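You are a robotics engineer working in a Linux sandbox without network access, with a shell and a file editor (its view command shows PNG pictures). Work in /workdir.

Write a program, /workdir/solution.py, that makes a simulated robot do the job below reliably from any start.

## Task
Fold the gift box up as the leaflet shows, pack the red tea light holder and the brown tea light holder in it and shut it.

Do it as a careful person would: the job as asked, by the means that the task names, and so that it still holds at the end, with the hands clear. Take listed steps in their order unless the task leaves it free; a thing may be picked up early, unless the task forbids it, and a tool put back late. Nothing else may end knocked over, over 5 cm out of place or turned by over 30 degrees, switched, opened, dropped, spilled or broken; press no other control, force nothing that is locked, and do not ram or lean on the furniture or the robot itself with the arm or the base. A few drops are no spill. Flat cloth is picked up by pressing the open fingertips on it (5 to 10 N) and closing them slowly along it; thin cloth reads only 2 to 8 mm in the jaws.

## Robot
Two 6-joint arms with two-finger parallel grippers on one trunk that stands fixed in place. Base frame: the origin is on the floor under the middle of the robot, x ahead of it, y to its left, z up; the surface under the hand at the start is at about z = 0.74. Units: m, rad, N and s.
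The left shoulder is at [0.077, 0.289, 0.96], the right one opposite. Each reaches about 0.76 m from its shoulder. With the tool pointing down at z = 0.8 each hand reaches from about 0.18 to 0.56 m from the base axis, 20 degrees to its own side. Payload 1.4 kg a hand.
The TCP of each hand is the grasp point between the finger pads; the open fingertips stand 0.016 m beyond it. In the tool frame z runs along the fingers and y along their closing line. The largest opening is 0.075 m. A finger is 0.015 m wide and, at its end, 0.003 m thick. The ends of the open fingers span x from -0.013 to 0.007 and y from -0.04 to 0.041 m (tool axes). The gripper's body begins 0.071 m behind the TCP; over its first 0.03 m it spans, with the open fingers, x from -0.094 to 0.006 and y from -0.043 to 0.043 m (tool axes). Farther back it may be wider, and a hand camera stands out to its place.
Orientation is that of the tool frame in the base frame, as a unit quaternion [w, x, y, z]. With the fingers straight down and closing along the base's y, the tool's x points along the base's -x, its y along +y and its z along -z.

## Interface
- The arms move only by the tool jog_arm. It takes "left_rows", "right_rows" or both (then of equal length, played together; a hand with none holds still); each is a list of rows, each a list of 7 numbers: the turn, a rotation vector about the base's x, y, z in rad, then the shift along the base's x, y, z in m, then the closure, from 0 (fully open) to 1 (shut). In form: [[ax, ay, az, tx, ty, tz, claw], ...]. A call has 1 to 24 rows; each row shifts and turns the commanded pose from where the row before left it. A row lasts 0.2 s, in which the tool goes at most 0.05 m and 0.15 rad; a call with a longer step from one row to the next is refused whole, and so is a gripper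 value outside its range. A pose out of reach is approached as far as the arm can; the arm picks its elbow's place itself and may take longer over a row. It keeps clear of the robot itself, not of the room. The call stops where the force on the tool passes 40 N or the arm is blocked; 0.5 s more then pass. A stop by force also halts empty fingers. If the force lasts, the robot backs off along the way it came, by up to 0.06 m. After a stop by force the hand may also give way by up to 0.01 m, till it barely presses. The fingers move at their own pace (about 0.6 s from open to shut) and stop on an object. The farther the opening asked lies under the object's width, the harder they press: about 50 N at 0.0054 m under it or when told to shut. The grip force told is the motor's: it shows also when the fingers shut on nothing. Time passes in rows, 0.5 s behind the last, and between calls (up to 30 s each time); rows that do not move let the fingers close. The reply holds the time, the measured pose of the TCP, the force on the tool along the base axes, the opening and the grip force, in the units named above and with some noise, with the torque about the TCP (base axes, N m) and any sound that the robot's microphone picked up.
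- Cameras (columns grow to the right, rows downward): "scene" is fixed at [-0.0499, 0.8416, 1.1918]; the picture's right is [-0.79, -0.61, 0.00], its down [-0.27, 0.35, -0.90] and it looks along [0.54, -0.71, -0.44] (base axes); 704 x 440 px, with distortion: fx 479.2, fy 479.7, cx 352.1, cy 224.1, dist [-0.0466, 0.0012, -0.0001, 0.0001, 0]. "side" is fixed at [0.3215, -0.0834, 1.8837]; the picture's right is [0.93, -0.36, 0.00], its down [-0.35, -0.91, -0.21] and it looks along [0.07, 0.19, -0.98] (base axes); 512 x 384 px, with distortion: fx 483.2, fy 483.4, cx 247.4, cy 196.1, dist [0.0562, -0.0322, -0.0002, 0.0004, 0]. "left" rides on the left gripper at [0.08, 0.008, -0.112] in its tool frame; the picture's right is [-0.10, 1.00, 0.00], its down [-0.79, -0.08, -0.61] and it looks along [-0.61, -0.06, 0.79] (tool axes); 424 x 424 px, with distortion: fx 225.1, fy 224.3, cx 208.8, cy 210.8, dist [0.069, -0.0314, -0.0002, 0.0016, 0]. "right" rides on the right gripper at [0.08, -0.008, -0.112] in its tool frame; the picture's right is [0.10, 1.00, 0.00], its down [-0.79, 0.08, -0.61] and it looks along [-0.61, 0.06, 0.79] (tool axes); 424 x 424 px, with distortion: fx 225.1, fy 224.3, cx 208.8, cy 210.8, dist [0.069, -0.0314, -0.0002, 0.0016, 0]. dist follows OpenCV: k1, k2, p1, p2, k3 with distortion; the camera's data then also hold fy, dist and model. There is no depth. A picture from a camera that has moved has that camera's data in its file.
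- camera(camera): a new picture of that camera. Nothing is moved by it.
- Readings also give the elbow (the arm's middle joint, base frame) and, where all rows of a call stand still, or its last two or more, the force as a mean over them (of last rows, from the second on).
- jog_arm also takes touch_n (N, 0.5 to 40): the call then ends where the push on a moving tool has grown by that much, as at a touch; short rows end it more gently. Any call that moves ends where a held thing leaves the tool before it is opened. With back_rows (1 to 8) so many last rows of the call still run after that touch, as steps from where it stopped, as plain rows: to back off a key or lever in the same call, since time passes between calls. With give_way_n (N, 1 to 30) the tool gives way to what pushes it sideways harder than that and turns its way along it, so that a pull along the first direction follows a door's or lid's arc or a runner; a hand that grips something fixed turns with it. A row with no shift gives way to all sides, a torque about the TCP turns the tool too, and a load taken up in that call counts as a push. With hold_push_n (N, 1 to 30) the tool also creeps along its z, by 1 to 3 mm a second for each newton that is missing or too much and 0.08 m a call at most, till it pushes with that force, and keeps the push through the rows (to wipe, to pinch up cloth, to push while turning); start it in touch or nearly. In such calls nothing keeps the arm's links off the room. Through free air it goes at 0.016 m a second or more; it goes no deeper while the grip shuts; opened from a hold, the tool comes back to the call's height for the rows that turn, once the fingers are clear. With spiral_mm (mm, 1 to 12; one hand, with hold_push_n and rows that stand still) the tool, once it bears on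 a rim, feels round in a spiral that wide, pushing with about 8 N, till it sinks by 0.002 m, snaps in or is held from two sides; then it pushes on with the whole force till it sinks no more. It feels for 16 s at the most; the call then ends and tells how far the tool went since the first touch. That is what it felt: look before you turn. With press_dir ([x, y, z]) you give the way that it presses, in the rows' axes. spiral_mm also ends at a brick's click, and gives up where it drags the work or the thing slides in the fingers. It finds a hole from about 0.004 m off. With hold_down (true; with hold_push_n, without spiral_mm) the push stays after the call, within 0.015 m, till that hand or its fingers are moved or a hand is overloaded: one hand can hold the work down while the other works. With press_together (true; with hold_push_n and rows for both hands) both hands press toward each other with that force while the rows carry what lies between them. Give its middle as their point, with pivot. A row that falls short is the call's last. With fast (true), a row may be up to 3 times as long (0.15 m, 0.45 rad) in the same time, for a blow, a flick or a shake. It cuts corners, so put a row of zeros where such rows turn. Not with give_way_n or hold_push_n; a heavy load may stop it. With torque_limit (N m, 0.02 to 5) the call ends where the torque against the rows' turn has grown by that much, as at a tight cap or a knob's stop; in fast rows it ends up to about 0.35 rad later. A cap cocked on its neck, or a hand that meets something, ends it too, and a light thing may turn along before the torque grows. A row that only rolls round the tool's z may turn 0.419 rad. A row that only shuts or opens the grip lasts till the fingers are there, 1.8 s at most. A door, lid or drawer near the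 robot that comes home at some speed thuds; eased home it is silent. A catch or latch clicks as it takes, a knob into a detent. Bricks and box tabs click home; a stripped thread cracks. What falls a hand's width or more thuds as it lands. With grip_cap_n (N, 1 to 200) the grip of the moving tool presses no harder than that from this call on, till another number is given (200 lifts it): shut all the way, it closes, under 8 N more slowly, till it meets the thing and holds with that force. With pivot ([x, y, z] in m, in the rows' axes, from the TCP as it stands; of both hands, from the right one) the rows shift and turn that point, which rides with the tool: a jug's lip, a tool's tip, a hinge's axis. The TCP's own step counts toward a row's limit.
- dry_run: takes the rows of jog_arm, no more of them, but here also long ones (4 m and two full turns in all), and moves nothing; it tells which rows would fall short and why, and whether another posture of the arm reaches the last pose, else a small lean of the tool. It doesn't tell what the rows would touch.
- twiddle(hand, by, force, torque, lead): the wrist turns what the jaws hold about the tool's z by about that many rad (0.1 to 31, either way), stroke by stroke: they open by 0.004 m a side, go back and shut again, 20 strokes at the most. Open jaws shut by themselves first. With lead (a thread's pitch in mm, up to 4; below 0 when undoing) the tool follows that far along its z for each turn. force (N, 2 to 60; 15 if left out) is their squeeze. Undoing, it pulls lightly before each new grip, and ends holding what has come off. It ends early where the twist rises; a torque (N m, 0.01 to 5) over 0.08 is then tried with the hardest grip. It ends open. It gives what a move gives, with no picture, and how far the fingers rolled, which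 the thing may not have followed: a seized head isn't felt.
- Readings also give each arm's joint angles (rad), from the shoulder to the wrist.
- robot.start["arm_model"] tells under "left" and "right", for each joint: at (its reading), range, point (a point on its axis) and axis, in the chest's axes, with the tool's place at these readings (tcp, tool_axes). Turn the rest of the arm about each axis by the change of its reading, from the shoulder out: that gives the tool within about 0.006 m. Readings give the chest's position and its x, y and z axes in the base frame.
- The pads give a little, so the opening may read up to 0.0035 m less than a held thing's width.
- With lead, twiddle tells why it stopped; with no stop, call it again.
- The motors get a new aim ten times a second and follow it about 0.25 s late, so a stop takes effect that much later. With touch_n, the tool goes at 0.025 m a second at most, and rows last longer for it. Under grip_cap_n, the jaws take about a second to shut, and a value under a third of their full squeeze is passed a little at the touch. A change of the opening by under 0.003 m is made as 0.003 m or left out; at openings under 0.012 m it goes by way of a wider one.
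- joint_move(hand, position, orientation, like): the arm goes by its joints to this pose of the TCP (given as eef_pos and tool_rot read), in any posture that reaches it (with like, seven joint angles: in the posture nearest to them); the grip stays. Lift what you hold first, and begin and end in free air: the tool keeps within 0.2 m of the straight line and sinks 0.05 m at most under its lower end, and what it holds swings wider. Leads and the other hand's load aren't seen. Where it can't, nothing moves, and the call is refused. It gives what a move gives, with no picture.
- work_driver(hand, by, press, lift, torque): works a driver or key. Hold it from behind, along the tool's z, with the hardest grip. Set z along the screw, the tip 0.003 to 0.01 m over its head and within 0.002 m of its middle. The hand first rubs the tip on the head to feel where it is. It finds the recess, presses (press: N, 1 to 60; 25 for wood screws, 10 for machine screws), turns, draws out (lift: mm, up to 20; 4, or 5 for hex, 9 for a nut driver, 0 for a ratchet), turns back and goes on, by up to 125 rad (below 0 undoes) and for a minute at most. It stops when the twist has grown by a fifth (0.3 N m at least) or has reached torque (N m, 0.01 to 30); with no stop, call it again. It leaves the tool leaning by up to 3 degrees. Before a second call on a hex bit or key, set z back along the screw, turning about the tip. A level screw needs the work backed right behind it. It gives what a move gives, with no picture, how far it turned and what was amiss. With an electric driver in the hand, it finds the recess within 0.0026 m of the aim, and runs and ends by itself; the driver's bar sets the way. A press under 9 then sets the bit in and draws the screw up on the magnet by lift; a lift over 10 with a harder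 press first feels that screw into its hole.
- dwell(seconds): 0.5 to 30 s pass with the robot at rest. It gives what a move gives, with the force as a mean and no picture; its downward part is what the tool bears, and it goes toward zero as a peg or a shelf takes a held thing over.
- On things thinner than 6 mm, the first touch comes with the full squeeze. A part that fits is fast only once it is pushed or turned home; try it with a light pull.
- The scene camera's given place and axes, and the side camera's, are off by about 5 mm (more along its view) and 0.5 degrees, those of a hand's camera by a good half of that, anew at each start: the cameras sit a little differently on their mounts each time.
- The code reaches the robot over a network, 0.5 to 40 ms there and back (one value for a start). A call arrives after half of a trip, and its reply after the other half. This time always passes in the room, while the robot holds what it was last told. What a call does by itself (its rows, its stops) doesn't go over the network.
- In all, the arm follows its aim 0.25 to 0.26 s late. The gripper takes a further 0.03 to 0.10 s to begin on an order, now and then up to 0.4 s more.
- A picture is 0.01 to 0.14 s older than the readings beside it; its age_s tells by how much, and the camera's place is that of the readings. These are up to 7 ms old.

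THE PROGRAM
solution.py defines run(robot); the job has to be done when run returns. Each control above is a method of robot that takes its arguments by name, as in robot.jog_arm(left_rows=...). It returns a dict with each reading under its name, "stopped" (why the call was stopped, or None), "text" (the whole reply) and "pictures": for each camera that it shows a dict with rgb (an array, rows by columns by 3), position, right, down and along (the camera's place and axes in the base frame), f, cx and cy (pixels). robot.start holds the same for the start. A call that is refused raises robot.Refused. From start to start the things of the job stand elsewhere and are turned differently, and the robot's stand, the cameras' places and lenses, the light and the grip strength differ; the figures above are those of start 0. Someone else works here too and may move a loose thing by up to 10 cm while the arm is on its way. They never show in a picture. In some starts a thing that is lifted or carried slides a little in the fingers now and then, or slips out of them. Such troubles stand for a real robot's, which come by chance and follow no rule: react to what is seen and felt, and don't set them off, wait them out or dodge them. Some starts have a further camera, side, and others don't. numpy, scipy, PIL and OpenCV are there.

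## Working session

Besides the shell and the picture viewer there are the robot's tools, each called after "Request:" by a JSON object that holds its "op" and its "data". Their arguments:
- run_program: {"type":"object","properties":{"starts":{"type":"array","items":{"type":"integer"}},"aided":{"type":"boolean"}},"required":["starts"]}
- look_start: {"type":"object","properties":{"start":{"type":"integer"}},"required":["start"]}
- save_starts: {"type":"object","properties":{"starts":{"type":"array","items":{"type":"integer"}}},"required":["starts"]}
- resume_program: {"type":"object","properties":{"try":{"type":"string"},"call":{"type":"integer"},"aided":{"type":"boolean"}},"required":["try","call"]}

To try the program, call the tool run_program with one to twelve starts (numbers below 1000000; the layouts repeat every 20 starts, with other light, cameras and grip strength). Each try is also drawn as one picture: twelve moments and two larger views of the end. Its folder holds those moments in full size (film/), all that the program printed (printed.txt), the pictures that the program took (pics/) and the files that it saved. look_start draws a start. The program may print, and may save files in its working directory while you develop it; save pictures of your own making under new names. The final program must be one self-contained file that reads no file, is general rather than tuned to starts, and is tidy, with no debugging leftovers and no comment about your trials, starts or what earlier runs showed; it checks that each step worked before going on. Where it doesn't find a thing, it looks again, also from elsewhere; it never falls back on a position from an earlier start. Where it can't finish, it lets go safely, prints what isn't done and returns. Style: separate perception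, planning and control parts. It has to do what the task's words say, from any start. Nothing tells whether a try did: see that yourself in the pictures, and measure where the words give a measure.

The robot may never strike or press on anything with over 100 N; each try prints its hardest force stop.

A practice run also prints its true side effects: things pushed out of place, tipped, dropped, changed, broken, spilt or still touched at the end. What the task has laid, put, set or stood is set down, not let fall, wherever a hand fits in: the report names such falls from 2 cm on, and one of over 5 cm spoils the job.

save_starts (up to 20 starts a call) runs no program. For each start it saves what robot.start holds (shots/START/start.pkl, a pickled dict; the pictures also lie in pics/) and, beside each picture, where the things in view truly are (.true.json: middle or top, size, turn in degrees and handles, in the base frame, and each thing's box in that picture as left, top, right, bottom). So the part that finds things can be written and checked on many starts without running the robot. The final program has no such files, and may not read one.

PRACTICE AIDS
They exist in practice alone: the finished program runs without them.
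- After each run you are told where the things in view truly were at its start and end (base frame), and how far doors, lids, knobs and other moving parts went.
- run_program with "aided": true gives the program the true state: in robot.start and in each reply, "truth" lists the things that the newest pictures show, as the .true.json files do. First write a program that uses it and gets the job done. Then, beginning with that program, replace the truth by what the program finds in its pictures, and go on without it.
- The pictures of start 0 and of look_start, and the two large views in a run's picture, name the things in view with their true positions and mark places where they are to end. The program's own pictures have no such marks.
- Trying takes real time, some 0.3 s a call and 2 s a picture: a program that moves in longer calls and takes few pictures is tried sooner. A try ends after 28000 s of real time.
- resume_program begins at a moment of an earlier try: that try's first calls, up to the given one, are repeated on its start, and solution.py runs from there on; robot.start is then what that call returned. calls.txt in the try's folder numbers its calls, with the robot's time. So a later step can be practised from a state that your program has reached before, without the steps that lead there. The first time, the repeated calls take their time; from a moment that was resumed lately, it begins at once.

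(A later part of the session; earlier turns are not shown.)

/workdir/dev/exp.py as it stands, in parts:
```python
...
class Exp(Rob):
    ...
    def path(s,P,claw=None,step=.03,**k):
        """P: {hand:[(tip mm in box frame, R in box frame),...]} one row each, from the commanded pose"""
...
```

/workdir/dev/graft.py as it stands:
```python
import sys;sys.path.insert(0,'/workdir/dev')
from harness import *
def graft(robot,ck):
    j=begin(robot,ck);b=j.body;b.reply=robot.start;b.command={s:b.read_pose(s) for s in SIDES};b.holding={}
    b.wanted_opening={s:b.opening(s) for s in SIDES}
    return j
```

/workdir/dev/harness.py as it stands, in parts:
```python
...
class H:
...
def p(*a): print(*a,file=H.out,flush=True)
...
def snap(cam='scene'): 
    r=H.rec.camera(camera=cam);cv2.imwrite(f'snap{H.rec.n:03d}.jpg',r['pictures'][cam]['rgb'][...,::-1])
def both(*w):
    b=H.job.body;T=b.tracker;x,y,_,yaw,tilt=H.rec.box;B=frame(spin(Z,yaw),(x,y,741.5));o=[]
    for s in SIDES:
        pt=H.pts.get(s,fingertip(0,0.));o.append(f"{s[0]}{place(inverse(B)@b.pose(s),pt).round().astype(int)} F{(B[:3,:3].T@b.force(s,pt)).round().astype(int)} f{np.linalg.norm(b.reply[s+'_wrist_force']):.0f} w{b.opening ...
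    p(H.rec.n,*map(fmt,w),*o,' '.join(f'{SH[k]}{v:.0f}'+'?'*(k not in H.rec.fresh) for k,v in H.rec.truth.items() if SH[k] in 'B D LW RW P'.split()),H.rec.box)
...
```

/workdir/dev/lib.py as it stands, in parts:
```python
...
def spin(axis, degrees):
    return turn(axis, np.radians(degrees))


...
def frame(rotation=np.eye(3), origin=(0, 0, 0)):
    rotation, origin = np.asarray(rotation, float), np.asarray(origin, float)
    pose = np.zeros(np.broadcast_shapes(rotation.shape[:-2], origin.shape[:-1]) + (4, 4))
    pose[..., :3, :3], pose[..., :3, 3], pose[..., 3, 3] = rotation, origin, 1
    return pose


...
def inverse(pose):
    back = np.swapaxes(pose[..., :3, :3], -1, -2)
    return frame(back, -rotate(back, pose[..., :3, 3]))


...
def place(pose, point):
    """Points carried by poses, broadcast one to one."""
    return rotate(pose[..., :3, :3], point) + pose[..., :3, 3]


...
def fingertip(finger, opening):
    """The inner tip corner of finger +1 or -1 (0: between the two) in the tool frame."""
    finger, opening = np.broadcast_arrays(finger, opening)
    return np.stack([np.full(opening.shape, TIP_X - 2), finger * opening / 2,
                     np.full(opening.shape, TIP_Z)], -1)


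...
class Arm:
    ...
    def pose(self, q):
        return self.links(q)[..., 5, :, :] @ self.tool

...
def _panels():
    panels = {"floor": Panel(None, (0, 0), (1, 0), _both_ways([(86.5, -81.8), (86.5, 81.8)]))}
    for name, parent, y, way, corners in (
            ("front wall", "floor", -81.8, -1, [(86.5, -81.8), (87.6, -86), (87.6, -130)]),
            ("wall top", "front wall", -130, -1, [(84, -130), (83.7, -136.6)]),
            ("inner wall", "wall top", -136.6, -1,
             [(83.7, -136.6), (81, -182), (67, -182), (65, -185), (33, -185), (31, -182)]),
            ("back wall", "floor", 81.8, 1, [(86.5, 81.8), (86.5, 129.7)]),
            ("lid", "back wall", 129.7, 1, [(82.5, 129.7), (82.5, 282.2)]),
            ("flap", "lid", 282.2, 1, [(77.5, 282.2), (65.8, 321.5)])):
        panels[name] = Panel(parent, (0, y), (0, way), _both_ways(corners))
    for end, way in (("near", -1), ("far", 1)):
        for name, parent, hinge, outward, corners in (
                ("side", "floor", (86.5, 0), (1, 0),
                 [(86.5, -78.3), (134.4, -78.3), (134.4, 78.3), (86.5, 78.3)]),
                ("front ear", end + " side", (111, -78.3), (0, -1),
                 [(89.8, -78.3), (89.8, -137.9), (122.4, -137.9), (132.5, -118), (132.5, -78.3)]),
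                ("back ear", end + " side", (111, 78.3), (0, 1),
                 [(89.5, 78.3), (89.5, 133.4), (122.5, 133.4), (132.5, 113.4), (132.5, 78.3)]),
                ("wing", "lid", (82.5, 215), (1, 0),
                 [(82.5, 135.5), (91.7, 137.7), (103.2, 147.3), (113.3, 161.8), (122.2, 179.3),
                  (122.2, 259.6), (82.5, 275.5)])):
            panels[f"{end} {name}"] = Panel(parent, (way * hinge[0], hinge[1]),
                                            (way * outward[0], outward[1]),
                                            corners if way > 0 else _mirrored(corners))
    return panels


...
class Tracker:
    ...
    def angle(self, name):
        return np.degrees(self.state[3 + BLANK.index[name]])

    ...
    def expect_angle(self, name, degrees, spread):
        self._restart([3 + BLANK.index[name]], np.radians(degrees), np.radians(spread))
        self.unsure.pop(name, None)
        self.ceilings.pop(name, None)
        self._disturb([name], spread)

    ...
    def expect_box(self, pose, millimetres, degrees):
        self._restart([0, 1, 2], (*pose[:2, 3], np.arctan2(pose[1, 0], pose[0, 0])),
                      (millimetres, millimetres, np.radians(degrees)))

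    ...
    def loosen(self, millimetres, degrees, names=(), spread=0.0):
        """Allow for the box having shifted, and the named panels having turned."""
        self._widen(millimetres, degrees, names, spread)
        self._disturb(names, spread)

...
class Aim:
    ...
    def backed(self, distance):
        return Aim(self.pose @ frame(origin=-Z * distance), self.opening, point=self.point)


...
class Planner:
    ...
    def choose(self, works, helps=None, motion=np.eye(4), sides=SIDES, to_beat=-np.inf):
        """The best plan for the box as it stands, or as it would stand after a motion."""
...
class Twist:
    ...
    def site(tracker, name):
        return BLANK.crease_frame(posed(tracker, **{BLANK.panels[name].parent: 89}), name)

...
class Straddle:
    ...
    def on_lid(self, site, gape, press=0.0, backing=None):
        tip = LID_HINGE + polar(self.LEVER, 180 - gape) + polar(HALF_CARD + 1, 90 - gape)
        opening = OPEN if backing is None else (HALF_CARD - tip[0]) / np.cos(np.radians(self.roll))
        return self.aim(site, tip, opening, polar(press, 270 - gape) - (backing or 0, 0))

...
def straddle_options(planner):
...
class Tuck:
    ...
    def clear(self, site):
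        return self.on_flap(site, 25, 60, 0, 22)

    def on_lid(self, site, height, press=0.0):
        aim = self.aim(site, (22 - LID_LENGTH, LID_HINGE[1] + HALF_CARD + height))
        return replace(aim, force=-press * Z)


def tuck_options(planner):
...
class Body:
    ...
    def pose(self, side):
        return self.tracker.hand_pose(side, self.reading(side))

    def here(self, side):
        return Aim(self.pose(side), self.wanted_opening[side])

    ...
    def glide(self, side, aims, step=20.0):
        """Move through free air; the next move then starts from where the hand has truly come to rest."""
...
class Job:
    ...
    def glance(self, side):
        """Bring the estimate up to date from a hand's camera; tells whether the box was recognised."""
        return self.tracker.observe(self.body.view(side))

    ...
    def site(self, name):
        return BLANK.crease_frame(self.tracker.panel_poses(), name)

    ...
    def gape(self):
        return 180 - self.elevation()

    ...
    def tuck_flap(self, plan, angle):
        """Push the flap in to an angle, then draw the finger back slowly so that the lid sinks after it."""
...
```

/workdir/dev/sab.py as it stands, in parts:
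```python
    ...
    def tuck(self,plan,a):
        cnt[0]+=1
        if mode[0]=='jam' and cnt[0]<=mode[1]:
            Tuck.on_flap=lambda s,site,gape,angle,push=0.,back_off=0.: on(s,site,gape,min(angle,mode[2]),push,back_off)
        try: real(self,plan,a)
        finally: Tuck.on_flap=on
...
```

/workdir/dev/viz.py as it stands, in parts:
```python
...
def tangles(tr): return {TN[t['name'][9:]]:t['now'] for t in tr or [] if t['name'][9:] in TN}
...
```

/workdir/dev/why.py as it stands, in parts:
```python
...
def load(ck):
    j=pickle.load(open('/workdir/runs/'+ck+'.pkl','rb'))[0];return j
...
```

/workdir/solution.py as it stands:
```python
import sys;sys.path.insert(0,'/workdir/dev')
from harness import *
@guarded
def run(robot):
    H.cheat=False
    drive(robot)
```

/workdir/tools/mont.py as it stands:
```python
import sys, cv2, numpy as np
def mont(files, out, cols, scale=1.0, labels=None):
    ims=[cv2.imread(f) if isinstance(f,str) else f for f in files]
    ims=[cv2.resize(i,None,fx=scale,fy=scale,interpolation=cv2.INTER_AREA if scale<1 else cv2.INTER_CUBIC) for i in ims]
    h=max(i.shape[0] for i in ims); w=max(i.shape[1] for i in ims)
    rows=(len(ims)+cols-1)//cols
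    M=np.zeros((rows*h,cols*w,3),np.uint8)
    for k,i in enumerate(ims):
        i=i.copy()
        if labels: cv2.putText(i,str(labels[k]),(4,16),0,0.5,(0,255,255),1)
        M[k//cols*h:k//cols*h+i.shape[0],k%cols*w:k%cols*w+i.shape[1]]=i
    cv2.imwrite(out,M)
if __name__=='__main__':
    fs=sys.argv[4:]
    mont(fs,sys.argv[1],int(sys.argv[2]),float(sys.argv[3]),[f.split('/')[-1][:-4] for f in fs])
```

```bash
cd /workdir; cat dev/harness.py | head -170; P=runs/122_start171/pics; python3 tools/mont.py view/m171.png 3 1.2 $P/922_right.png $P/943_right.png $P/1020_right.png
```

```text
"""dev wrapper: logs calls, truth, overlays; checkpoints for resume"""
import pickle,time,traceback,os,sys
from viz import *
import lib
np.set_printoptions(precision=1,suppress=True,linewidth=200)
class Rec:
    def __init__(s,robot,n=0):
        s.robot=robot;s.start=robot.start;s.Refused=robot.Refused;s.n=n;s.truth={};s.box=None;s.extra=[];s.things={};s.seen(robot.start)
    def seen(s,r):
        s.fresh=tangles(r.get('truth'));s.truth.update(s.fresh)
        for t in r.get('truth') or []:
            if t['name']=='gift box': s.box=(round(t['centre'][0]*1000),round(t['centre'][1]*1000),round(t['centre'][2]*1000)-741,t['yaw'],t['tilt'])
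        for t in r.get('truth') or []:
            if 'leaflet' in t['name'] or t['name'].startswith('mill') or t['name'] in ('maple band','top cross'):
                c=np.r_[np.array(t['centre'][:2])*1000,t['yaw']];o=s.things.setdefault(t['name'],(c,s.n))
                if abs(c-o[0]).max()>1.5:
                    p(s.n,'MOVED',t['name'],c-o[0],'since',o[1]);s.things[t['name']]=(c,s.n)
                else: s.things[t['name']]=(o[0],s.n)
        std={'stopped','text','clock','truth','pictures','chest position','chest axes','taken','arm_model'}
        s.extra+=[(s.n,k,v) for k,v in r.items() if k not in std and not k.startswith(('left_','right_')) and 'joints allow' not in k and 'head pan' not in k]
    def __getattr__(s,name):
        f=getattr(s.robot,name)
        def g(**k):
            s.n+=1;r=f(**k);s.seen(r);return r
        return g
class H:
    job=None;rec=None;out=None;last='left';looks=[];verbose=False;cheat=False
def p(*a): print(*a,file=H.out,flush=True)
def fmt(a): return f'{a:.1f}' if isinstance(a,(float,np.floating)) else str(a.round(1)) if isinstance(a,np.ndarray) else str(a)
def status():
    b=H.job.body;s=H.last;T=b.tracker;pt=getattr(H,'pt',fingertip(0,0.))
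    M=inverse(T.box)@b.pose(s);F=T.box[:3,:3].T@b.force(s,pt);ex=H.rec.extra;H.rec.extra=[]
    return f"{s[0]} {fmt(place(M,pt))} F{F.round().astype(int)} f{np.linalg.norm(b.reply[s+'_wrist_force']):.0f} w{b.opening(s):.0f} g{b.reply[s+'_grasp_force']:.0f} | "+' '.join(f'{SH[k]}{v:.0f}'+'?'*(k not in H.rec.fresh) for k,v in H.rec.truth.items() if abs(v)>1.5 and (H.watch is None or SH[k] in H.watch))+(f' {ex}'[:150] if ex and 'stops so far' not in str(ex) and 'stopped' not in str(ex) else '')
H.watch=None
def note(*w): p(H.rec.n,*map(fmt,w),'|',status())
lib.note=note
_move=Body.move_together
def move(self,paths,*a,**k):
    H.last=list(paths)[-1];H.pt=paths[H.last][-1].point;H.pts={**getattr(H,'pts',{}),**{s:v[-1].point for s,v in paths.items()}}
    self.__dict__.setdefault('clicks',0)
    try:
        for s,aims in paths.items():
            arm=self.arms[s];q=np.r_[[self.reading(s)+self.tracker.state[Tracker.OFFSETS[s]]],self.planner.joints(s,aims)[0]]
            q=np.concatenate([np.linspace(a_,b_,4) for a_,b_ in zip(q,q[1:])])
            sp=arm.spheres(q,np.full(len(q),aims[-1].opening));c=self.planner.room.clearance(sp)-SPHERE_RADII;c[sp[...,2]<TABLE+60]=99
            if c.min()<6:
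                i,j=np.unravel_index(c.argmin(),c.shape);p(H.rec.n,'NEAR',s,round(c.min()),f'{i}/{len(q)} sphere',j,sp[i,j].round(),[f.name for f in traceback.extract_stack()[-6:-1] if f.name not in('move','glide')][-2:])
    except Exception as e: p('monitor',e)
    try:_move(self,paths,*a,**k)
    except Halted as e: note('HALT',e);raise
    if H.verbose: note('.')
Body.move_together=move
_obs=Tracker.observe
def observe(self,view,search=0.):
    side,reading=view.side,view.reading
    before=(self.state.copy(),self.covariance.copy(),dict(self.correction));h0=inverse(self.box)@self.hand_pose(side,reading);vague=list(self.unsure)
    if H.cheat:
        for n,v in H.rec.fresh.items(): self.expect_angle(n,v,.5)
        if H.rec.box and np.hypot(*(self.state[:2]-H.rec.box[:2]))>28: search=max(search,50)
    ok=_obs(self,view,search);h1=inverse(self.box)@self.hand_pose(side,reading);H.last=side
    cv2.imwrite(f'look{H.rec.n:03d}.jpg',overlay(view,self.panel_poses()))
    tr=H.rec.truth
    H.looks.append((H.rec.n,side,view.data,np.packbits(view.usable),reading,view.mount,before,dict(tr),H.rec.box,search,np.median(H.job.body.table_colours[side],0),set(H.rec.fresh)))
    e=np.r_[self.state[:2],np.degrees(self.state[2])]-np.array(H.rec.box or (0,)*5)[[0,1,3]]
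    p(H.rec.n,'  look',side[0],f'q{self.quality:.2f}/{overlap(view,self.panel_poses()):.2f} j{(h1[:3,3]-h0[:3,3]).round().astype(int)}',' '.join(f'{SH[n]}={self.angle(n):.0f}{"~"*(n in self.unsure)}({tr.get(n,np.nan):.0f}{"?"*(n not in H.rec.fresh)})' for n in BLANK.names[1:] if n in vague or n in self.unsure or (n in H.rec.fresh and abs(self.angle(n)-tr[n])>4)),'err',e.round().astype(int))
    return ok
Tracker.observe=observe
def mark(tag):
    b=H.job.body;r=b.robot;b.robot=None;rep=b.reply;b.reply={k:v for k,v in rep.items() if k!='pictures'}
    b.tracker.recent=[];pickle.dump((H.job,H.rec.n,H.rec.truth),open(f'ck{H.rec.n}.pkl','wb'));b.robot=r;b.reply=rep
    p(H.rec.n,'=== MARK',tag,'t',round(rep['clock']),' '.join(f'{SH[k]}{v:.0f}' for k,v in H.rec.truth.items() if abs(v)>1.5),H.rec.box)
def begin(robot,ck=None):
    H.out=open('out.txt','w');H.rec=Rec(robot)
    if ck:
        H.job,H.rec.n,tr=pickle.load(open('/workdir/runs/'+ck,'rb'));H.job.body.robot=H.rec;H.job.body.__dict__.setdefault('holding',{});H.job.body.tracker.__dict__.setdefault('unsure',{});H.job.body.tracker.recent=[];H.job.__dict__.setdefault('guesses',[{}]);H.job.__dict__.setdefault('rolled',False);H.job.body.tracker.__dict__.setdefault('ceilings',{});H.job.__dict__.setdefault('lowered',False);H.job.planner.__dict__.setdefault('missed',{'left':[],'right':[]});H.rec.truth={**tr,**H.rec.truth}
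    else: H.job=Job(H.rec)
    return H.job
def guarded(f):
    def run(robot):
        t=time.time()
        try: f(robot)
        except BaseException: p(traceback.format_exc()[-1500:])
        import resource;p('wall',round(time.time()-t),'MB',resource.getrusage(resource.RUSAGE_SELF).ru_maxrss//1000,'clock',H.job.body.reply['clock'],'n',H.rec.n)
        pickle.dump(H.looks,open('looks.pkl','wb'))
    return run
def snap(cam='scene'): 
    r=H.rec.camera(camera=cam);cv2.imwrite(f'snap{H.rec.n:03d}.jpg',r['pictures'][cam]['rgb'][...,::-1])
def both(*w):
    b=H.job.body;T=b.tracker;x,y,_,yaw,tilt=H.rec.box;B=frame(spin(Z,yaw),(x,y,741.5));o=[]
    for s in SIDES:
        pt=H.pts.get(s,fingertip(0,0.));o.append(f"{s[0]}{place(inverse(B)@b.pose(s),pt).round().astype(int)} F{(B[:3,:3].T@b.force(s,pt)).round().astype(int)} f{np.linalg.norm(b.reply[s+'_wrist_force']):.0f} w{b.opening(s):.0f}")
    p(H.rec.n,*map(fmt,w),*o,' '.join(f'{SH[k]}{v:.0f}'+'?'*(k not in H.rec.fresh) for k,v in H.rec.truth.items() if SH[k] in 'B D LW RW P'.split()),H.rec.box)
lib.both=both
TAGS='survey S1 S2 T E1 E2 E3 E4 R W1 W2 P B H1 H2 D'.split()+['x']*9
def drive(robot,ck=None,first=None,last=None):
    j=ck if isinstance(ck,Job) else begin(robot,ck);on=first is None
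    try:
        for tag,(_,step) in zip(TAGS,j.steps()):
            on=on or tag==first
            if not on: continue
            step();mark(tag)
            if tag==last: break
    except (Unfinished,Halted) as e: p('UNFINISHED',e);mark('fail')
    snap()
    return j
```

View /workdir/view/m171.png

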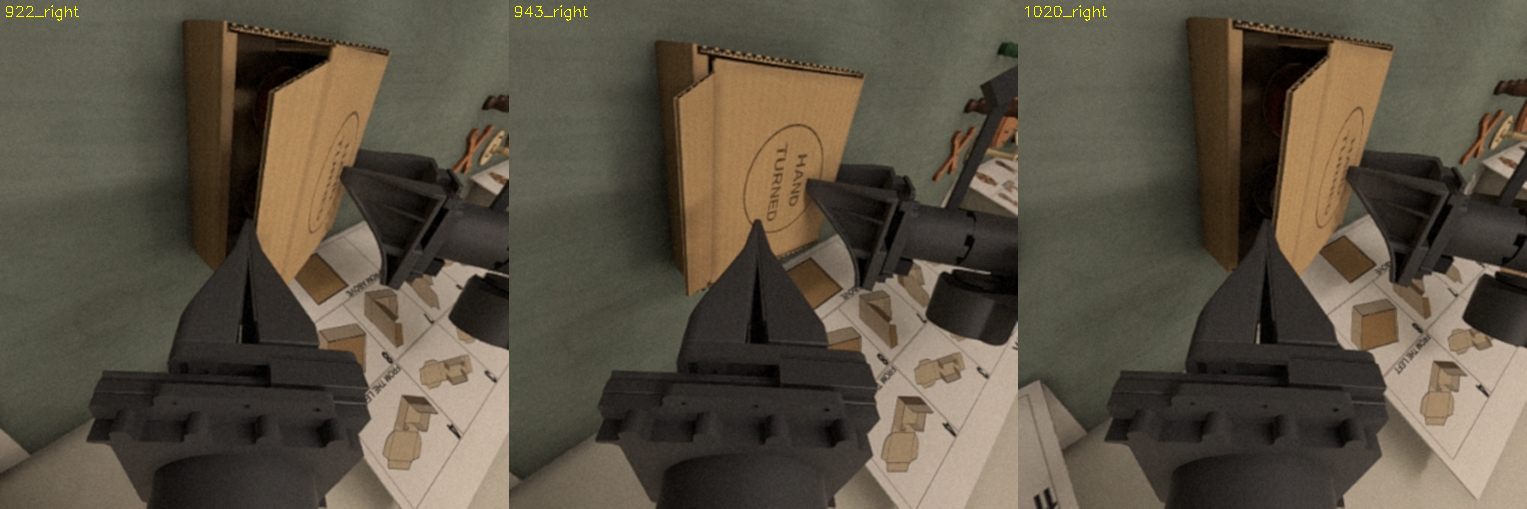

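```bash
cd /workdir; cat > dev/tk.py <<'EOF'
import sys;sys.path.insert(0,'/workdir/dev')
from graft import *
@guarded
def run(robot):
    j=graft(robot,'123_start171/ck739.pkl');b=j.body;t=j.tracker
    plan=j.planner.choose(straddle_options(j.planner),tuck_options(j.planner))
    r=H.rec.camera(camera='right');p({SH[k]:v for k,v in tangles(r.get('truth')).items()},H.rec.box)
    x,y,_,yaw,_=H.rec.box
    t.expect_box(frame(spin(Z,yaw),(x,y,t.box[2,3])),10,3)
    t.expect_angle("back wall",88,2);t.expect_angle("lid",69.5,5);t.loosen(4,1.5,["flap"],2)
    H.pts={'left':plan.work.aims[-1].point};both('resumed')
    j.glance('right');p('gape',j.gape(),'flap',t.angle('flap'))
    b.wanted_opening['right']=0
    hold=plan.work.choice.on_lid(j.site('back wall'),21.5,2,0.0);b.holding['left']=replace(hold,opening=hold.opening-6)
    b.wanted_opening['left']=hold.opening-6
    j.tuck_flap(plan,112);p('gape',j.gape(),'flap',t.angle('flap'))
    snap('right')
EOF
cp dev/tk.py solution.py
```

```text
(no output)
```

Request:
{"op": "resume_program", "data": {"try": "122_start171", "call": 861, "aided": true}}

```text
start 171: the program ran to its end; ended at 2258 s after 24 calls; force stops 4, the hardest at 40 N; side effects: gift lid is still touched; picture: runs/124_start171/film.png
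truly, at the start (base frame, m): gift box middle [0.389, 0.175, 0.741], turned 4.0 degrees; tea light holder middle [0.292, -0.126, 0.749], turned 93.0 degrees; gift box inside top [0.389, 0.177, 0.743], turned 4.0 degrees; tea light holder middle [0.441, -0.124, 0.749], turned 115.0 degrees; mill collar middle [0.355, -0.338, 0.748], turned -90.0 degrees; gift box left side middle [0.279, 0.168, 0.741], turned to 0.0 degrees (shut 90.0, open 0.0); gift box left back ear middle [0.272, 0.273, 0.741], turned to 0.0 degrees (shut 90.0, open 0.0); gift box left front ear middle [0.286, 0.06, 0.741], turned to -0.0 degrees (shut 90.0, open 0.0); gift box back wall middle [0.382, 0.281, 0.741], turned to -0.0 degrees (shut 90.0, open 0.0); mill knob middle [0.455, -0.338, 0.75], turned -90.0 degrees; maple band middle [0.325, -0.243, 0.746], turned -90.0 degrees; gift box front wall middle [0.397, 0.07, 0.741], turned to -0.0 degrees (shut 90.0, open 0.0); mill foot middle [0.505, -0.458, 0.827], turned -90.0 degrees; gift box wall top middle [0.398, 0.043, 0.741], turned to -0.0 degrees (shut 90.0, open 0.0); mill head middle [0.435, -0.243, 0.759], turned -90.0 degrees; gift box left lid wing middle [0.274, 0.377, 0.741], turned to 0.0 degrees (shut 90.0, open 0.0)
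truly, at the end (base frame, m): gift box middle [0.414, 0.029, 0.741], turned -2.0 degrees; tea light holder middle [0.373, 0.037, 0.752], turned 17.0 degrees; gift box inside top [0.414, 0.03, 0.743], turned -2.0 degrees; tea light holder middle [0.454, 0.031, 0.752], turned 70.0 degrees; gift box back wall middle [0.416, 0.111, 0.766], turned to 87.4 degrees (shut 90.0, open 0.0); gift box right back ear middle [0.476, 0.105, 0.766], turned to 89.4 degrees (shut 90.0, open 0.0); gift box lid middle [0.414, 0.036, 0.788], turned to 93.6 degrees (shut 90.0, open 0.0); gift box lid flap middle [0.412, -0.055, 0.801], turned to -44.8 degrees (shut 90.0, open 0.0); gift box left back ear middle [0.356, 0.109, 0.765], turned to 89.4 degrees (shut 90.0, open 0.0); gift box wall top middle [0.412, -0.05, 0.79], turned to 89.5 degrees (shut 90.0, open 0.0); gift box front wall middle [0.412, -0.053, 0.766], turned to 89.3 degrees (shut 90.0, open 0.0); gift box inner wall middle [0.412, -0.046, 0.766], turned to 89.7 degrees (shut 90.0, open 0.0); gift box right lid wing middle [0.495, 0.031, 0.77], turned to 93.5 degrees (shut 90.0, open 0.0); gift box left lid wing middle [0.332, 0.035, 0.77], turned to 90.7 degrees (shut 90.0, open 0.0); gift box right side middle [0.5, 0.026, 0.766], turned to 89.5 degrees (shut 90.0, open 0.0); gift box left front ear middle [0.354, -0.048, 0.766], turned to 89.6 degrees (shut 90.0, open 0.0)
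truly, parts that move: gift box left side turns from 90 (shut) to 0 (open) degrees: 0 at the start, 0 to 149 on the way, 90 at the end; gift box left back ear turns from 90 (shut) to 0 (open) degrees: 0 at the start, -38.5 to 147 on the way, 89.4 at the end; gift box left front ear turns from 90 (shut) to 0 (open) degrees: -0 at the start, -38.5 to 139.1 on the way, 89.6 at the end; gift box back wall turns from 90 (shut) to 0 (open) degrees: -0 at the start, -1.3 to 90.5 on the way, 87.4 at the end; gift box front wall turns from 90 (shut) to 0 (open) degrees: -0 at the start, -0.1 to 90.7 on the way, 89.3 at the end; gift box wall top turns from 90 (shut) to 0 (open) degrees: -0 at the start, -0.1 to 119.4 on the way, 89.5 at the end; gift box left lid wing turns from 90 (shut) to 0 (open) degrees: 0 at the start, 0 to 154.1 on the way, 90.7 at the end; gift box inner wall turns from 90 (shut) to 0 (open) degrees: 0 at the start, -0.1 to 107.6 on the way, 89.7 at the end
```

```bash
cd /workdir; cut -c1-190 runs/124_start171/out.txt; ls runs/124_start171/*.jpg
```

```text
{'P': 11.8, 'B': 90.5, 'D': 67.5, 'RB': 90.0, 'LB': 90.0, 'T': 89.4, 'F': 89.4, 'I': 89.8, 'RW': 95.1, 'LW': 92.2, 'RF': 89.6, 'LF': 89.6} (410, 35, 0, -1.0, 0)
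740 resumed l[-10  23  71] F[0 0 0] f5 w58 r[ -12 -100  104] F[0 0 0] f5 w0 B90 LW92 D68 P12 RW95 (410, 35, 0, -1.0, 0)
741   look r q0.80/0.94 j[10 -1  2] D=72~(68) P=65(12) LF=111~(90) RF=79(90) err [-10   3   0]
gape 20.47562518903129 flap 64.52312343685611
746 push 20.5 70 l[-10  25  66] F[ 0 -2  3] f4 w59 r[-13 -90  77] F[ 0  1 -1] f7 w0 B86 LW92 D78 P5 RW95 (411, 40, 0, -1.0, 0)
747 push 20.5 85 l[-9 25 68] F[ 0 -4  3] f7 w59 r[-13 -88  63] F[0 2 1] f7 w0 B86 LW92 D76 P36 RW95 (410, 40, 0, -2.0, 0)
748 push 20.5 100 l[-10  26  80] F[ 0 -5 -1] f7 w58 r[-13 -55  72] F[1 0 3] f4 w0 B90 LW92 D58 P97 RW95 (409, 29, 0, -2.0, 0)
749 push 20.5 112 l[-9 27 81] F[ 0 -3 -2] f6 w58 r[-13 -46  72] F[ 1 -1  3] f7 w0 B90 LW92 D57 P108 RW95 (409, 22, 0, -1.0, 0)
750 push 20.5 112 l[-9 27 81] F[ 0 -2 -3] f9 w58 r[-13 -46  71] F[ 2 -2  3] f4 w0 B90 LW92 D57 P109 RW95 (409, 22, 0, -1.0, 0)
751 down 0.3 0 l[-10  29  80] F[ 0 -1 -5] f11 w59 r[-14 -47  69] F[ 2 -3  4] f4 w0 B88 LW92 D60 P106 RW95 (410, 22, 0, -1.0, 0)
752 down 0.6 0 l[-10  29  77] F[ 1 -2 -8] f13 w59 r[-13 -55  62] F[ 2 -2  4] f4 w0 B84 LW92 D67 P95 RW95 (410, 22, 0, -1.0, 0)
753 down 0.9 0 l[-10  29  75] F[  2  -2 -12] f19 w59 r[-13 -57  56] F[ 3 -2  6] f7 w0 B84 LW92 D70 P94 RW95 (410, 22, 0, -1.0, 0)
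754 down 1 0 l[-10  28  75] F[  3  -2 -15] f21 w60 r[-13 -58  55] F[ 3 -1  6] f7 w0 B84 LW92 D70 P92 RW95 (411, 22, 0, -1.0, 0)
755 down 1 0 l[-10  28  75] F[  3  -2 -18] f23 w60 r[-13 -58  55] F[ 2 -1  7] f9 w0 B84 LW92 D70 P92 RW95 (411, 22, 0, -1.0, 0)
756 down 1 2.5 l[-11  28  75] F[  3  -2 -17] f23 w60 r[-13 -57  57] F[ 2 -1  9] f11 w0 B84 LW92 D70 P93 RW95 (412, 22, 0, -1.0, 0)
757 down 1 5 l[-11  29  76] F[  3  -1 -17] f23 w60 r[-12 -55  58] F[ 2 -2 10] f10 w0 B84 LW92 D69 P94 RW95 (412, 22, 0, -1.0, 0)
758 down 1 7.5 l[-10  29  77] F[  3  -2 -17] f22 w60 r[-13 -58  62] F[ 2 -2  9] f8 w0 B84 LW92 D69 P88 RW95 (412, 22, 0, 0.0, 0)
759 down 1 10 l[-11  29  76] F[  3  -2 -18] f23 w60 r[-13 -61  62] F[ 2 -2  8] f8 w0 B84 LW92 D69 P83 RW95 (413, 22, 0, 0.0, 0)
760 down 1 13 l[-10  29  75] F[  3  -2 -18] f24 w60 r[-13 -65  62] F[ 2 -2  7] f8 w0 B84 LW92 D70 P77 RW94 (413, 22, 0, 0.0, 0)
762   look r q0.77/0.96 j[-3  4 -3] D=91~(94) P=90(-46) LF=83~(90) err [-12   6   1]
gape 1.485018611202861 flap 90.04350371010788
wall 14 MB 130 clock 2257.7 n 763
runs/124_start171/look741.jpg
runs/124_start171/look762.jpg
runs/124_start171/snap763.jpg
```

```bash
cd /workdir; P=runs/122_start171/pics; F=$(ls $P | grep png | sort -n | awk -F_ '$1>=753 && $1<=857' | sed "s|^|$P/|"); python3 tools/mont.py view/m171.png 6 0.62 $F; sed -n 715,812p runs/122_start171/calls.txt | awk '{printf "%s:%s:%s ", $1,$2,substr($4,1,3)}'
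```

```text
715:1920.4:jog 716:1920.4:cam 717:1921.8:jog 718:1922.5:jog 719:1923.7:jog 720:1925.2:jog 721:1926.5:jog 722:1928.8:jog 723:1941.3:dwe 724:1943.4:jog 725:1944.7:jog 726:1945.8:jog 727:1948.8:jog 728:1948.8:cam 729:1952.6:jog 730:1952.7:cam 731:1954.8:jog 732:1955.5:jog 733:1956.8:jog 734:1958.3:jog 735:1959.2:jog 736:1961.6:jog 737:1974.1:dwe 738:1976.2:jog 739:1977.6:jog 740:1978.7:jog 741:1981.6:jog 742:1981.6:cam 743:1985.1:jog 744:1985.1:cam 745:2008.1:jog 746:2008.1:cam 747:2009.7:jog 748:2011.2:jog 749:2012.9:jog 750:2015.2:jog 751:2017.6:jog 752:2020.7:jog 753:2020.7:cam 754:2026.5:jog 755:2031.4:jog 756:2031.4:cam 757:2033.2:jog 758:2034.0:jog 759:2034.7:jog 760:2036.2:jog 761:2038.3:jog 762:2042.0:jog 763:2042.0:cam 764:2043.2:jog 765:2044.5:jog 766:2045.2:jog 767:2045.9:jog 768:2048.1:jog 769:2053.0:jog 770:2057.5:dwe 771:2061.0:jog 772:2063.4:jog 773:2063.4:cam 774:2065.6:jog 775:2067.5:jog 776:2068.2:jog 777:2073.5:jog 778:2077.2:jog 779:2089.7:dwe 780:2093.8:jog 781:2096.1:jog 782:2097.5:jog 783:2103.0:jog 784:2105.9:jog 785:2105.9:cam 786:2112.4:jog 787:2112.4:cam 788:2116.4:jog 789:2119.5:jog 790:2119.5:cam 791:2122.6:jog 792:2123.3:jog 793:2123.3:cam 794:2124.4:jog 795:2125.2:jog 796:2125.9:jog 797:2125.9:cam 798:2126.6:jog 799:2127.3:jog 800:2128.1:jog 801:2130.0:jog 802:2131.9:jog 803:2133.6:jog 804:2136.5:jog 805:2137.6:jog 806:2138.3:jog 807:2139.7:jog 808:2140.4:jog 809:2141.1:jog 810:2142.6:jog 811:2145.3:jog 812:2148.3:jog 
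```

View /workdir/view/m171.png

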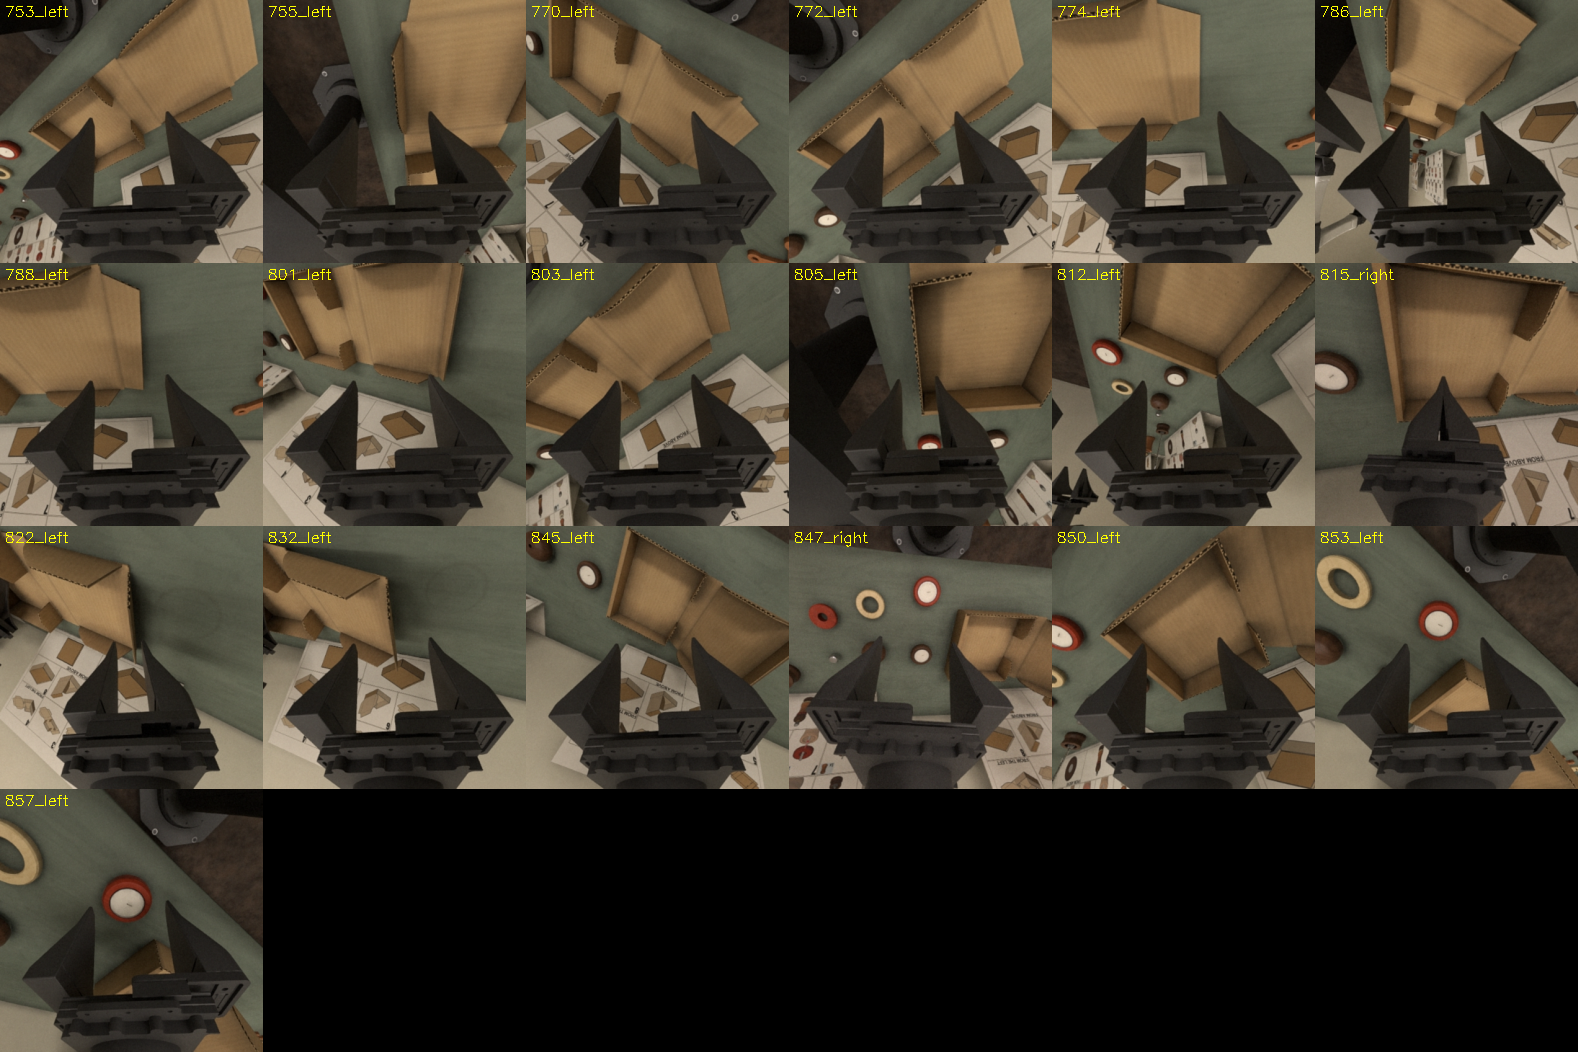

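```bash
cd /workdir; P=runs/122_start171/pics; python3 tools/mont.py view/m171.png 3 1.2 $P/845_left.png $P/885_right.png $P/901_left.png $P/905_right.png $P/911_left.png $P/873_left.png; sed -n 812,862p runs/122_start171/calls.txt | awk '{printf "%s:%s:%s ", $1,$2,substr($4,1,3)}'; echo; python3 - <<'EOF'
import json
for n in ('901_left','905_right','911_left','922_right'):
    d=json.load(open(f'/workdir/runs/122_start171/pics/{n}.json'));print(n,{k:v for k,v in d.items() if k in('position','along','down')})
EOF
```

```text
812:2148.3:jog 813:2148.3:cam 814:2152.5:jog 815:2152.5:cam 816:2157.1:jog 817:2159.9:jog 818:2159.9:cam 819:2163.0:jog 820:2163.7:jog 821:2164.4:jog 822:2164.4:cam 823:2165.6:jog 824:2166.3:jog 825:2166.3:cam 826:2167.1:jog 827:2168.8:jog 828:2170.5:jog 829:2172.2:jog 830:2175.3:jog 831:2176.2:jog 832:2176.9:jog 833:2177.6:jog 834:2178.9:jog 835:2179.8:jog 836:2180.5:jog 837:2182.4:jog 838:2185.1:jog 839:2190.8:jog 840:2195.9:jog 841:2195.9:cam 842:2201.3:jog 843:2206.2:jog 844:2206.2:cam 845:2209.3:jog 846:2210.0:jog 847:2210.7:jog 848:2211.6:jog 849:2214.8:jog 850:2214.8:cam 851:2218.5:jog 852:2219.4:jog 853:2220.3:jog 854:2221.3:jog 855:2222.2:jog 856:2223.1:jog 857:2223.8:jog 858:2232.3:dwe 859:2233.4:jog 860:2235.7:jog 861:2235.7:cam 862:2237.2:jog 
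901_left {'position': [0.3677, 0.0763, 1.0652], 'down': [0.7214, 0.3959, 0.5682], 'along': [0.6038, 0.0424, -0.796]}
905_right {'position': [0.3334, -0.1531, 0.9279], 'down': [0.7562, -0.3314, 0.5642], 'along': [0.6373, 0.5687, -0.5202]}
911_left {'position': [0.3402, 0.352, 0.9342], 'down': [0.7553, 0.1897, 0.6274], 'along': [0.6236, -0.5027, -0.5987]}
922_right {'position': [0.3262, -0.1457, 0.9404], 'down': [0.7716, -0.2954, 0.5635], 'along': [0.6203, 0.5459, -0.5633]}
```

View /workdir/view/m171.png

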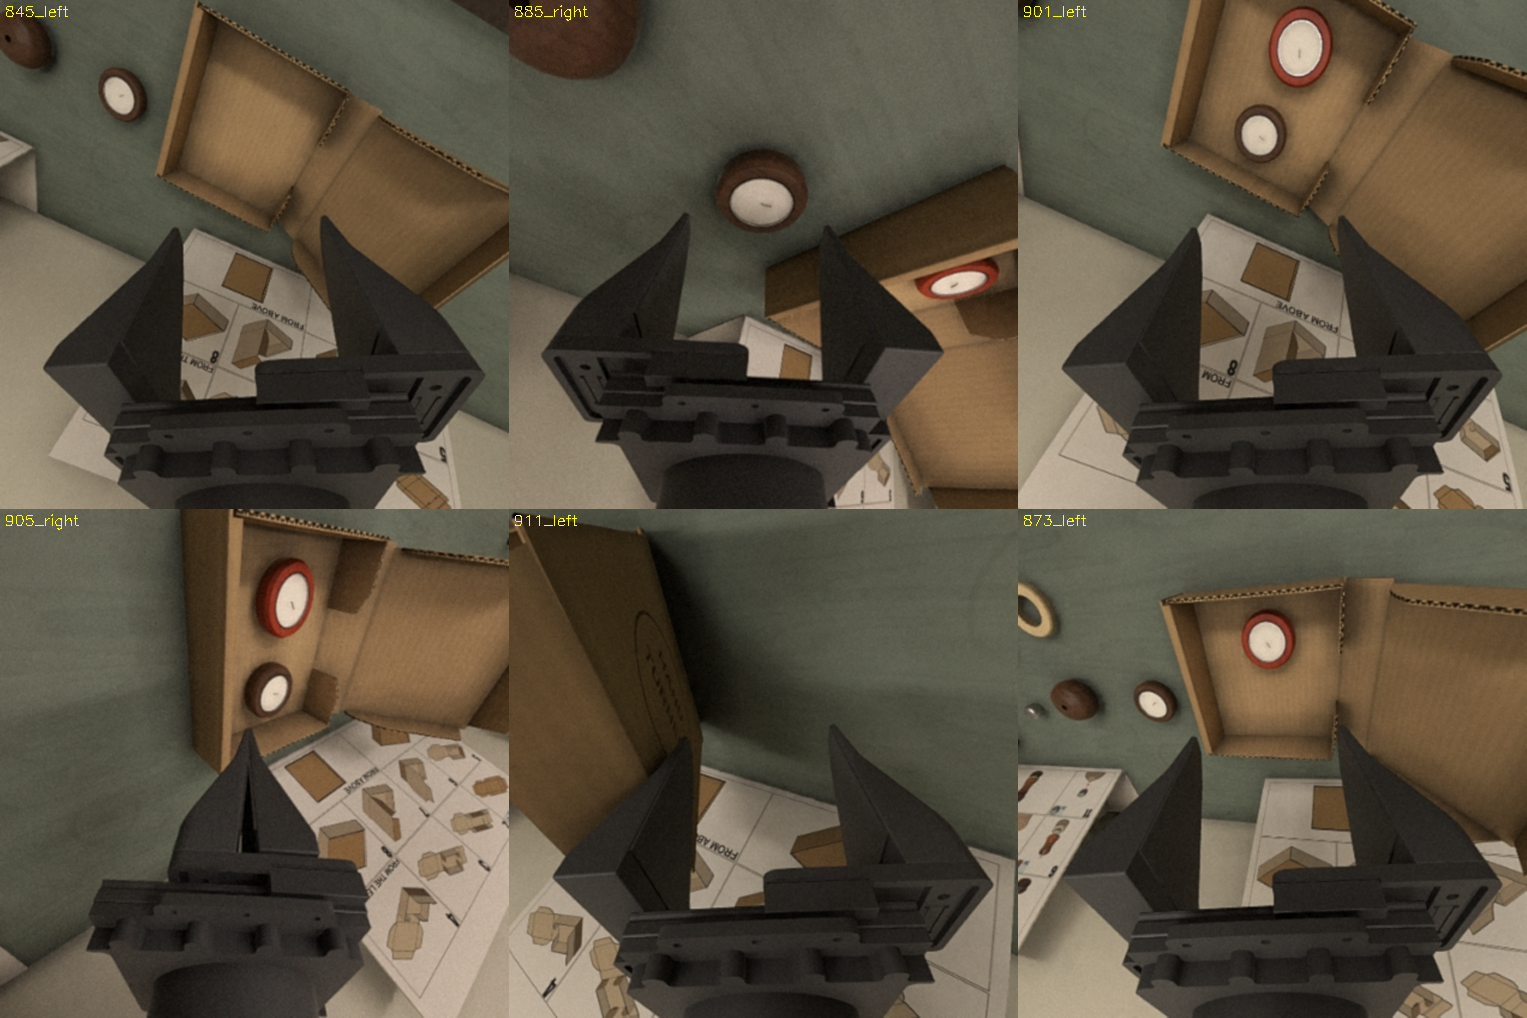

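```bash
cd /workdir; cat > dev/tk.py <<'EOF'
import sys;sys.path.insert(0,'/workdir/dev')
from graft import *
@guarded
def run(robot):
    j=graft(robot,'123_start171/ck739.pkl');b=j.body;t=j.tracker
    plan=j.planner.choose(straddle_options(j.planner),tuck_options(j.planner));tuck=plan.help.choice
    r=H.rec.camera(camera='scene');p({SH[k]:v for k,v in tangles(r.get('truth')).items()},H.rec.box)
    x,y,_,yaw,_=H.rec.box
    t.expect_box(frame(spin(Z,yaw),(x-10,y+3,t.box[2,3])),10,3)
    t.expect_angle("back wall",88,2);t.expect_angle("lid",69.5,5);t.loosen(4,1.5,["flap"],2)
    H.pts={'left':plan.work.aims[-1].point};both('resumed')
    j.glance('right');site=j.site('back wall')
    b.wanted_opening['right']=0
    p(place(inverse(site)@b.pose('right'),fingertip(0,0.)))
    way=[b.here('right').backed(25),tuck.clear(site)]
    for a in way:
        p(place(inverse(site)@a.pose,a.point))
    b.glide('right',way,12);both('up')
    j.glance('right')
    snap('right')
EOF
cp dev/tk.py solution.py
```

```text
(no output)
```

Request:
{"op": "resume_program", "data": {"try": "122_start171", "call": 859, "aided": true}}

```text
start 171: the program ran to its end; ended at 2238 s after 5 calls; force stops 4, the hardest at 40 N; side effects: gift lid is still touched; gift flap is still touched; picture: runs/125_start171/film.png
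truly, at the start (base frame, m): gift box middle [0.389, 0.175, 0.741], turned 4.0 degrees; tea light holder middle [0.292, -0.126, 0.749], turned 93.0 degrees; gift box inside top [0.389, 0.177, 0.743], turned 4.0 degrees; tea light holder middle [0.441, -0.124, 0.749], turned 115.0 degrees; mill collar middle [0.355, -0.338, 0.748], turned -90.0 degrees; gift box left side middle [0.279, 0.168, 0.741], turned to 0.0 degrees (shut 90.0, open 0.0); gift box left back ear middle [0.272, 0.273, 0.741], turned to 0.0 degrees (shut 90.0, open 0.0); gift box left front ear middle [0.286, 0.06, 0.741], turned to -0.0 degrees (shut 90.0, open 0.0); gift box back wall middle [0.382, 0.281, 0.741], turned to -0.0 degrees (shut 90.0, open 0.0); mill knob middle [0.455, -0.338, 0.75], turned -90.0 degrees; maple band middle [0.325, -0.243, 0.746], turned -90.0 degrees; gift box front wall middle [0.397, 0.07, 0.741], turned to -0.0 degrees (shut 90.0, open 0.0); mill foot middle [0.505, -0.458, 0.827], turned -90.0 degrees; gift box wall top middle [0.398, 0.043, 0.741], turned to -0.0 degrees (shut 90.0, open 0.0); mill head middle [0.435, -0.243, 0.759], turned -90.0 degrees; gift box left lid wing middle [0.274, 0.377, 0.741], turned to 0.0 degrees (shut 90.0, open 0.0)
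truly, at the end (base frame, m): gift box middle [0.411, 0.034, 0.741], turned -1.0 degrees; tea light holder middle [0.37, 0.041, 0.752], turned 18.0 degrees; gift box inside top [0.411, 0.036, 0.743], turned -1.0 degrees; tea light holder middle [0.45, 0.035, 0.752], turned 71.0 degrees; gift box lid flap middle [0.41, -0.043, 0.857], turned to -12.1 degrees (shut 90.0, open 0.0); gift box back wall middle [0.412, 0.116, 0.766], turned to 90.5 degrees (shut 90.0, open 0.0); gift box lid middle [0.411, 0.044, 0.818], turned to 67.8 degrees (shut 90.0, open 0.0); gift box right back ear middle [0.472, 0.112, 0.766], turned to 90.0 degrees (shut 90.0, open 0.0); gift box left back ear middle [0.353, 0.114, 0.765], turned to 90.0 degrees (shut 90.0, open 0.0); gift box wall top middle [0.41, -0.044, 0.79], turned to 89.4 degrees (shut 90.0, open 0.0); gift box front wall middle [0.41, -0.047, 0.766], turned to 89.4 degrees (shut 90.0, open 0.0); gift box inner wall middle [0.41, -0.04, 0.766], turned to 89.8 degrees (shut 90.0, open 0.0); gift box right lid wing middle [0.491, 0.033, 0.802], turned to 95.1 degrees (shut 90.0, open 0.0); gift box left lid wing middle [0.33, 0.036, 0.802], turned to 92.2 degrees (shut 90.0, open 0.0); gift box right front ear middle [0.467, -0.045, 0.766], turned to 89.6 degrees (shut 90.0, open 0.0); gift box right side middle [0.498, 0.033, 0.766], turned to 89.2 degrees (shut 90.0, open 0.0)
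truly, parts that move: gift box left side turns from 90 (shut) to 0 (open) degrees: 0 at the start, 0 to 149 on the way, 90 at the end; gift box left back ear turns from 90 (shut) to 0 (open) degrees: 0 at the start, -38.5 to 147 on the way, 90 at the end; gift box left front ear turns from 90 (shut) to 0 (open) degrees: -0 at the start, -38.5 to 139.1 on the way, 89.6 at the end; gift box back wall turns from 90 (shut) to 0 (open) degrees: -0 at the start, -1.3 to 90.5 on the way, 90.5 at the end; gift box front wall turns from 90 (shut) to 0 (open) degrees: -0 at the start, -0.1 to 90.7 on the way, 89.4 at the end; gift box wall top turns from 90 (shut) to 0 (open) degrees: -0 at the start, -0.1 to 119.4 on the way, 89.4 at the end; gift box left lid wing turns from 90 (shut) to 0 (open) degrees: 0 at the start, 0 to 154.1 on the way, 92.2 at the end; gift box inner wall turns from 90 (shut) to 0 (open) degrees: 0 at the start, -0.1 to 107.6 on the way, 89.8 at the end
```

```bash
cd /workdir; cut -c1-190 runs/125_start171/out.txt
```

```text
{'T': 89.3, 'F': 89.7, 'I': 89.8, 'P': 58.5, 'B': 90.5, 'D': 73.2, 'RF': 89.9, 'LF': 89.6, 'RB': 90.0, 'LB': 90.0, 'RW': 95.1, 'LW': 92.2} (412, 38, 0, 0.0, 0)
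740 resumed l[-10  22  67] F[0 0 0] f3 w59 r[-12 -84  35] F[0 0 0] f3 w0 B90 LW92 D73 P58 RW95 (412, 38, 0, 0.0, 0)
741   look r q0.65/0.94 j[1 1 2] D=76~(73) P=64(58) LF=79(90) RF=79(90) err [-12   4   0]
[-167.7    0.8   37. ]
[-184.     0.9   56. ]
[-176.1   -0.   117.6]
742 up l[-11  24  71] F[ 0  0 -2] f5 w58 r[-12 -88 111] F[0 0 0] f6 w0 B90 LW92 D68 P-12 RW95 (411, 34, 0, -1.0, 0)
743   look r q0.73/0.94 j[1 4 0] D=76(68) P=62(-12) LF=82~(90?) RF=79(90) err [-11   6   1]
wall 6 MB 138 clock 2236.6 n 744
```

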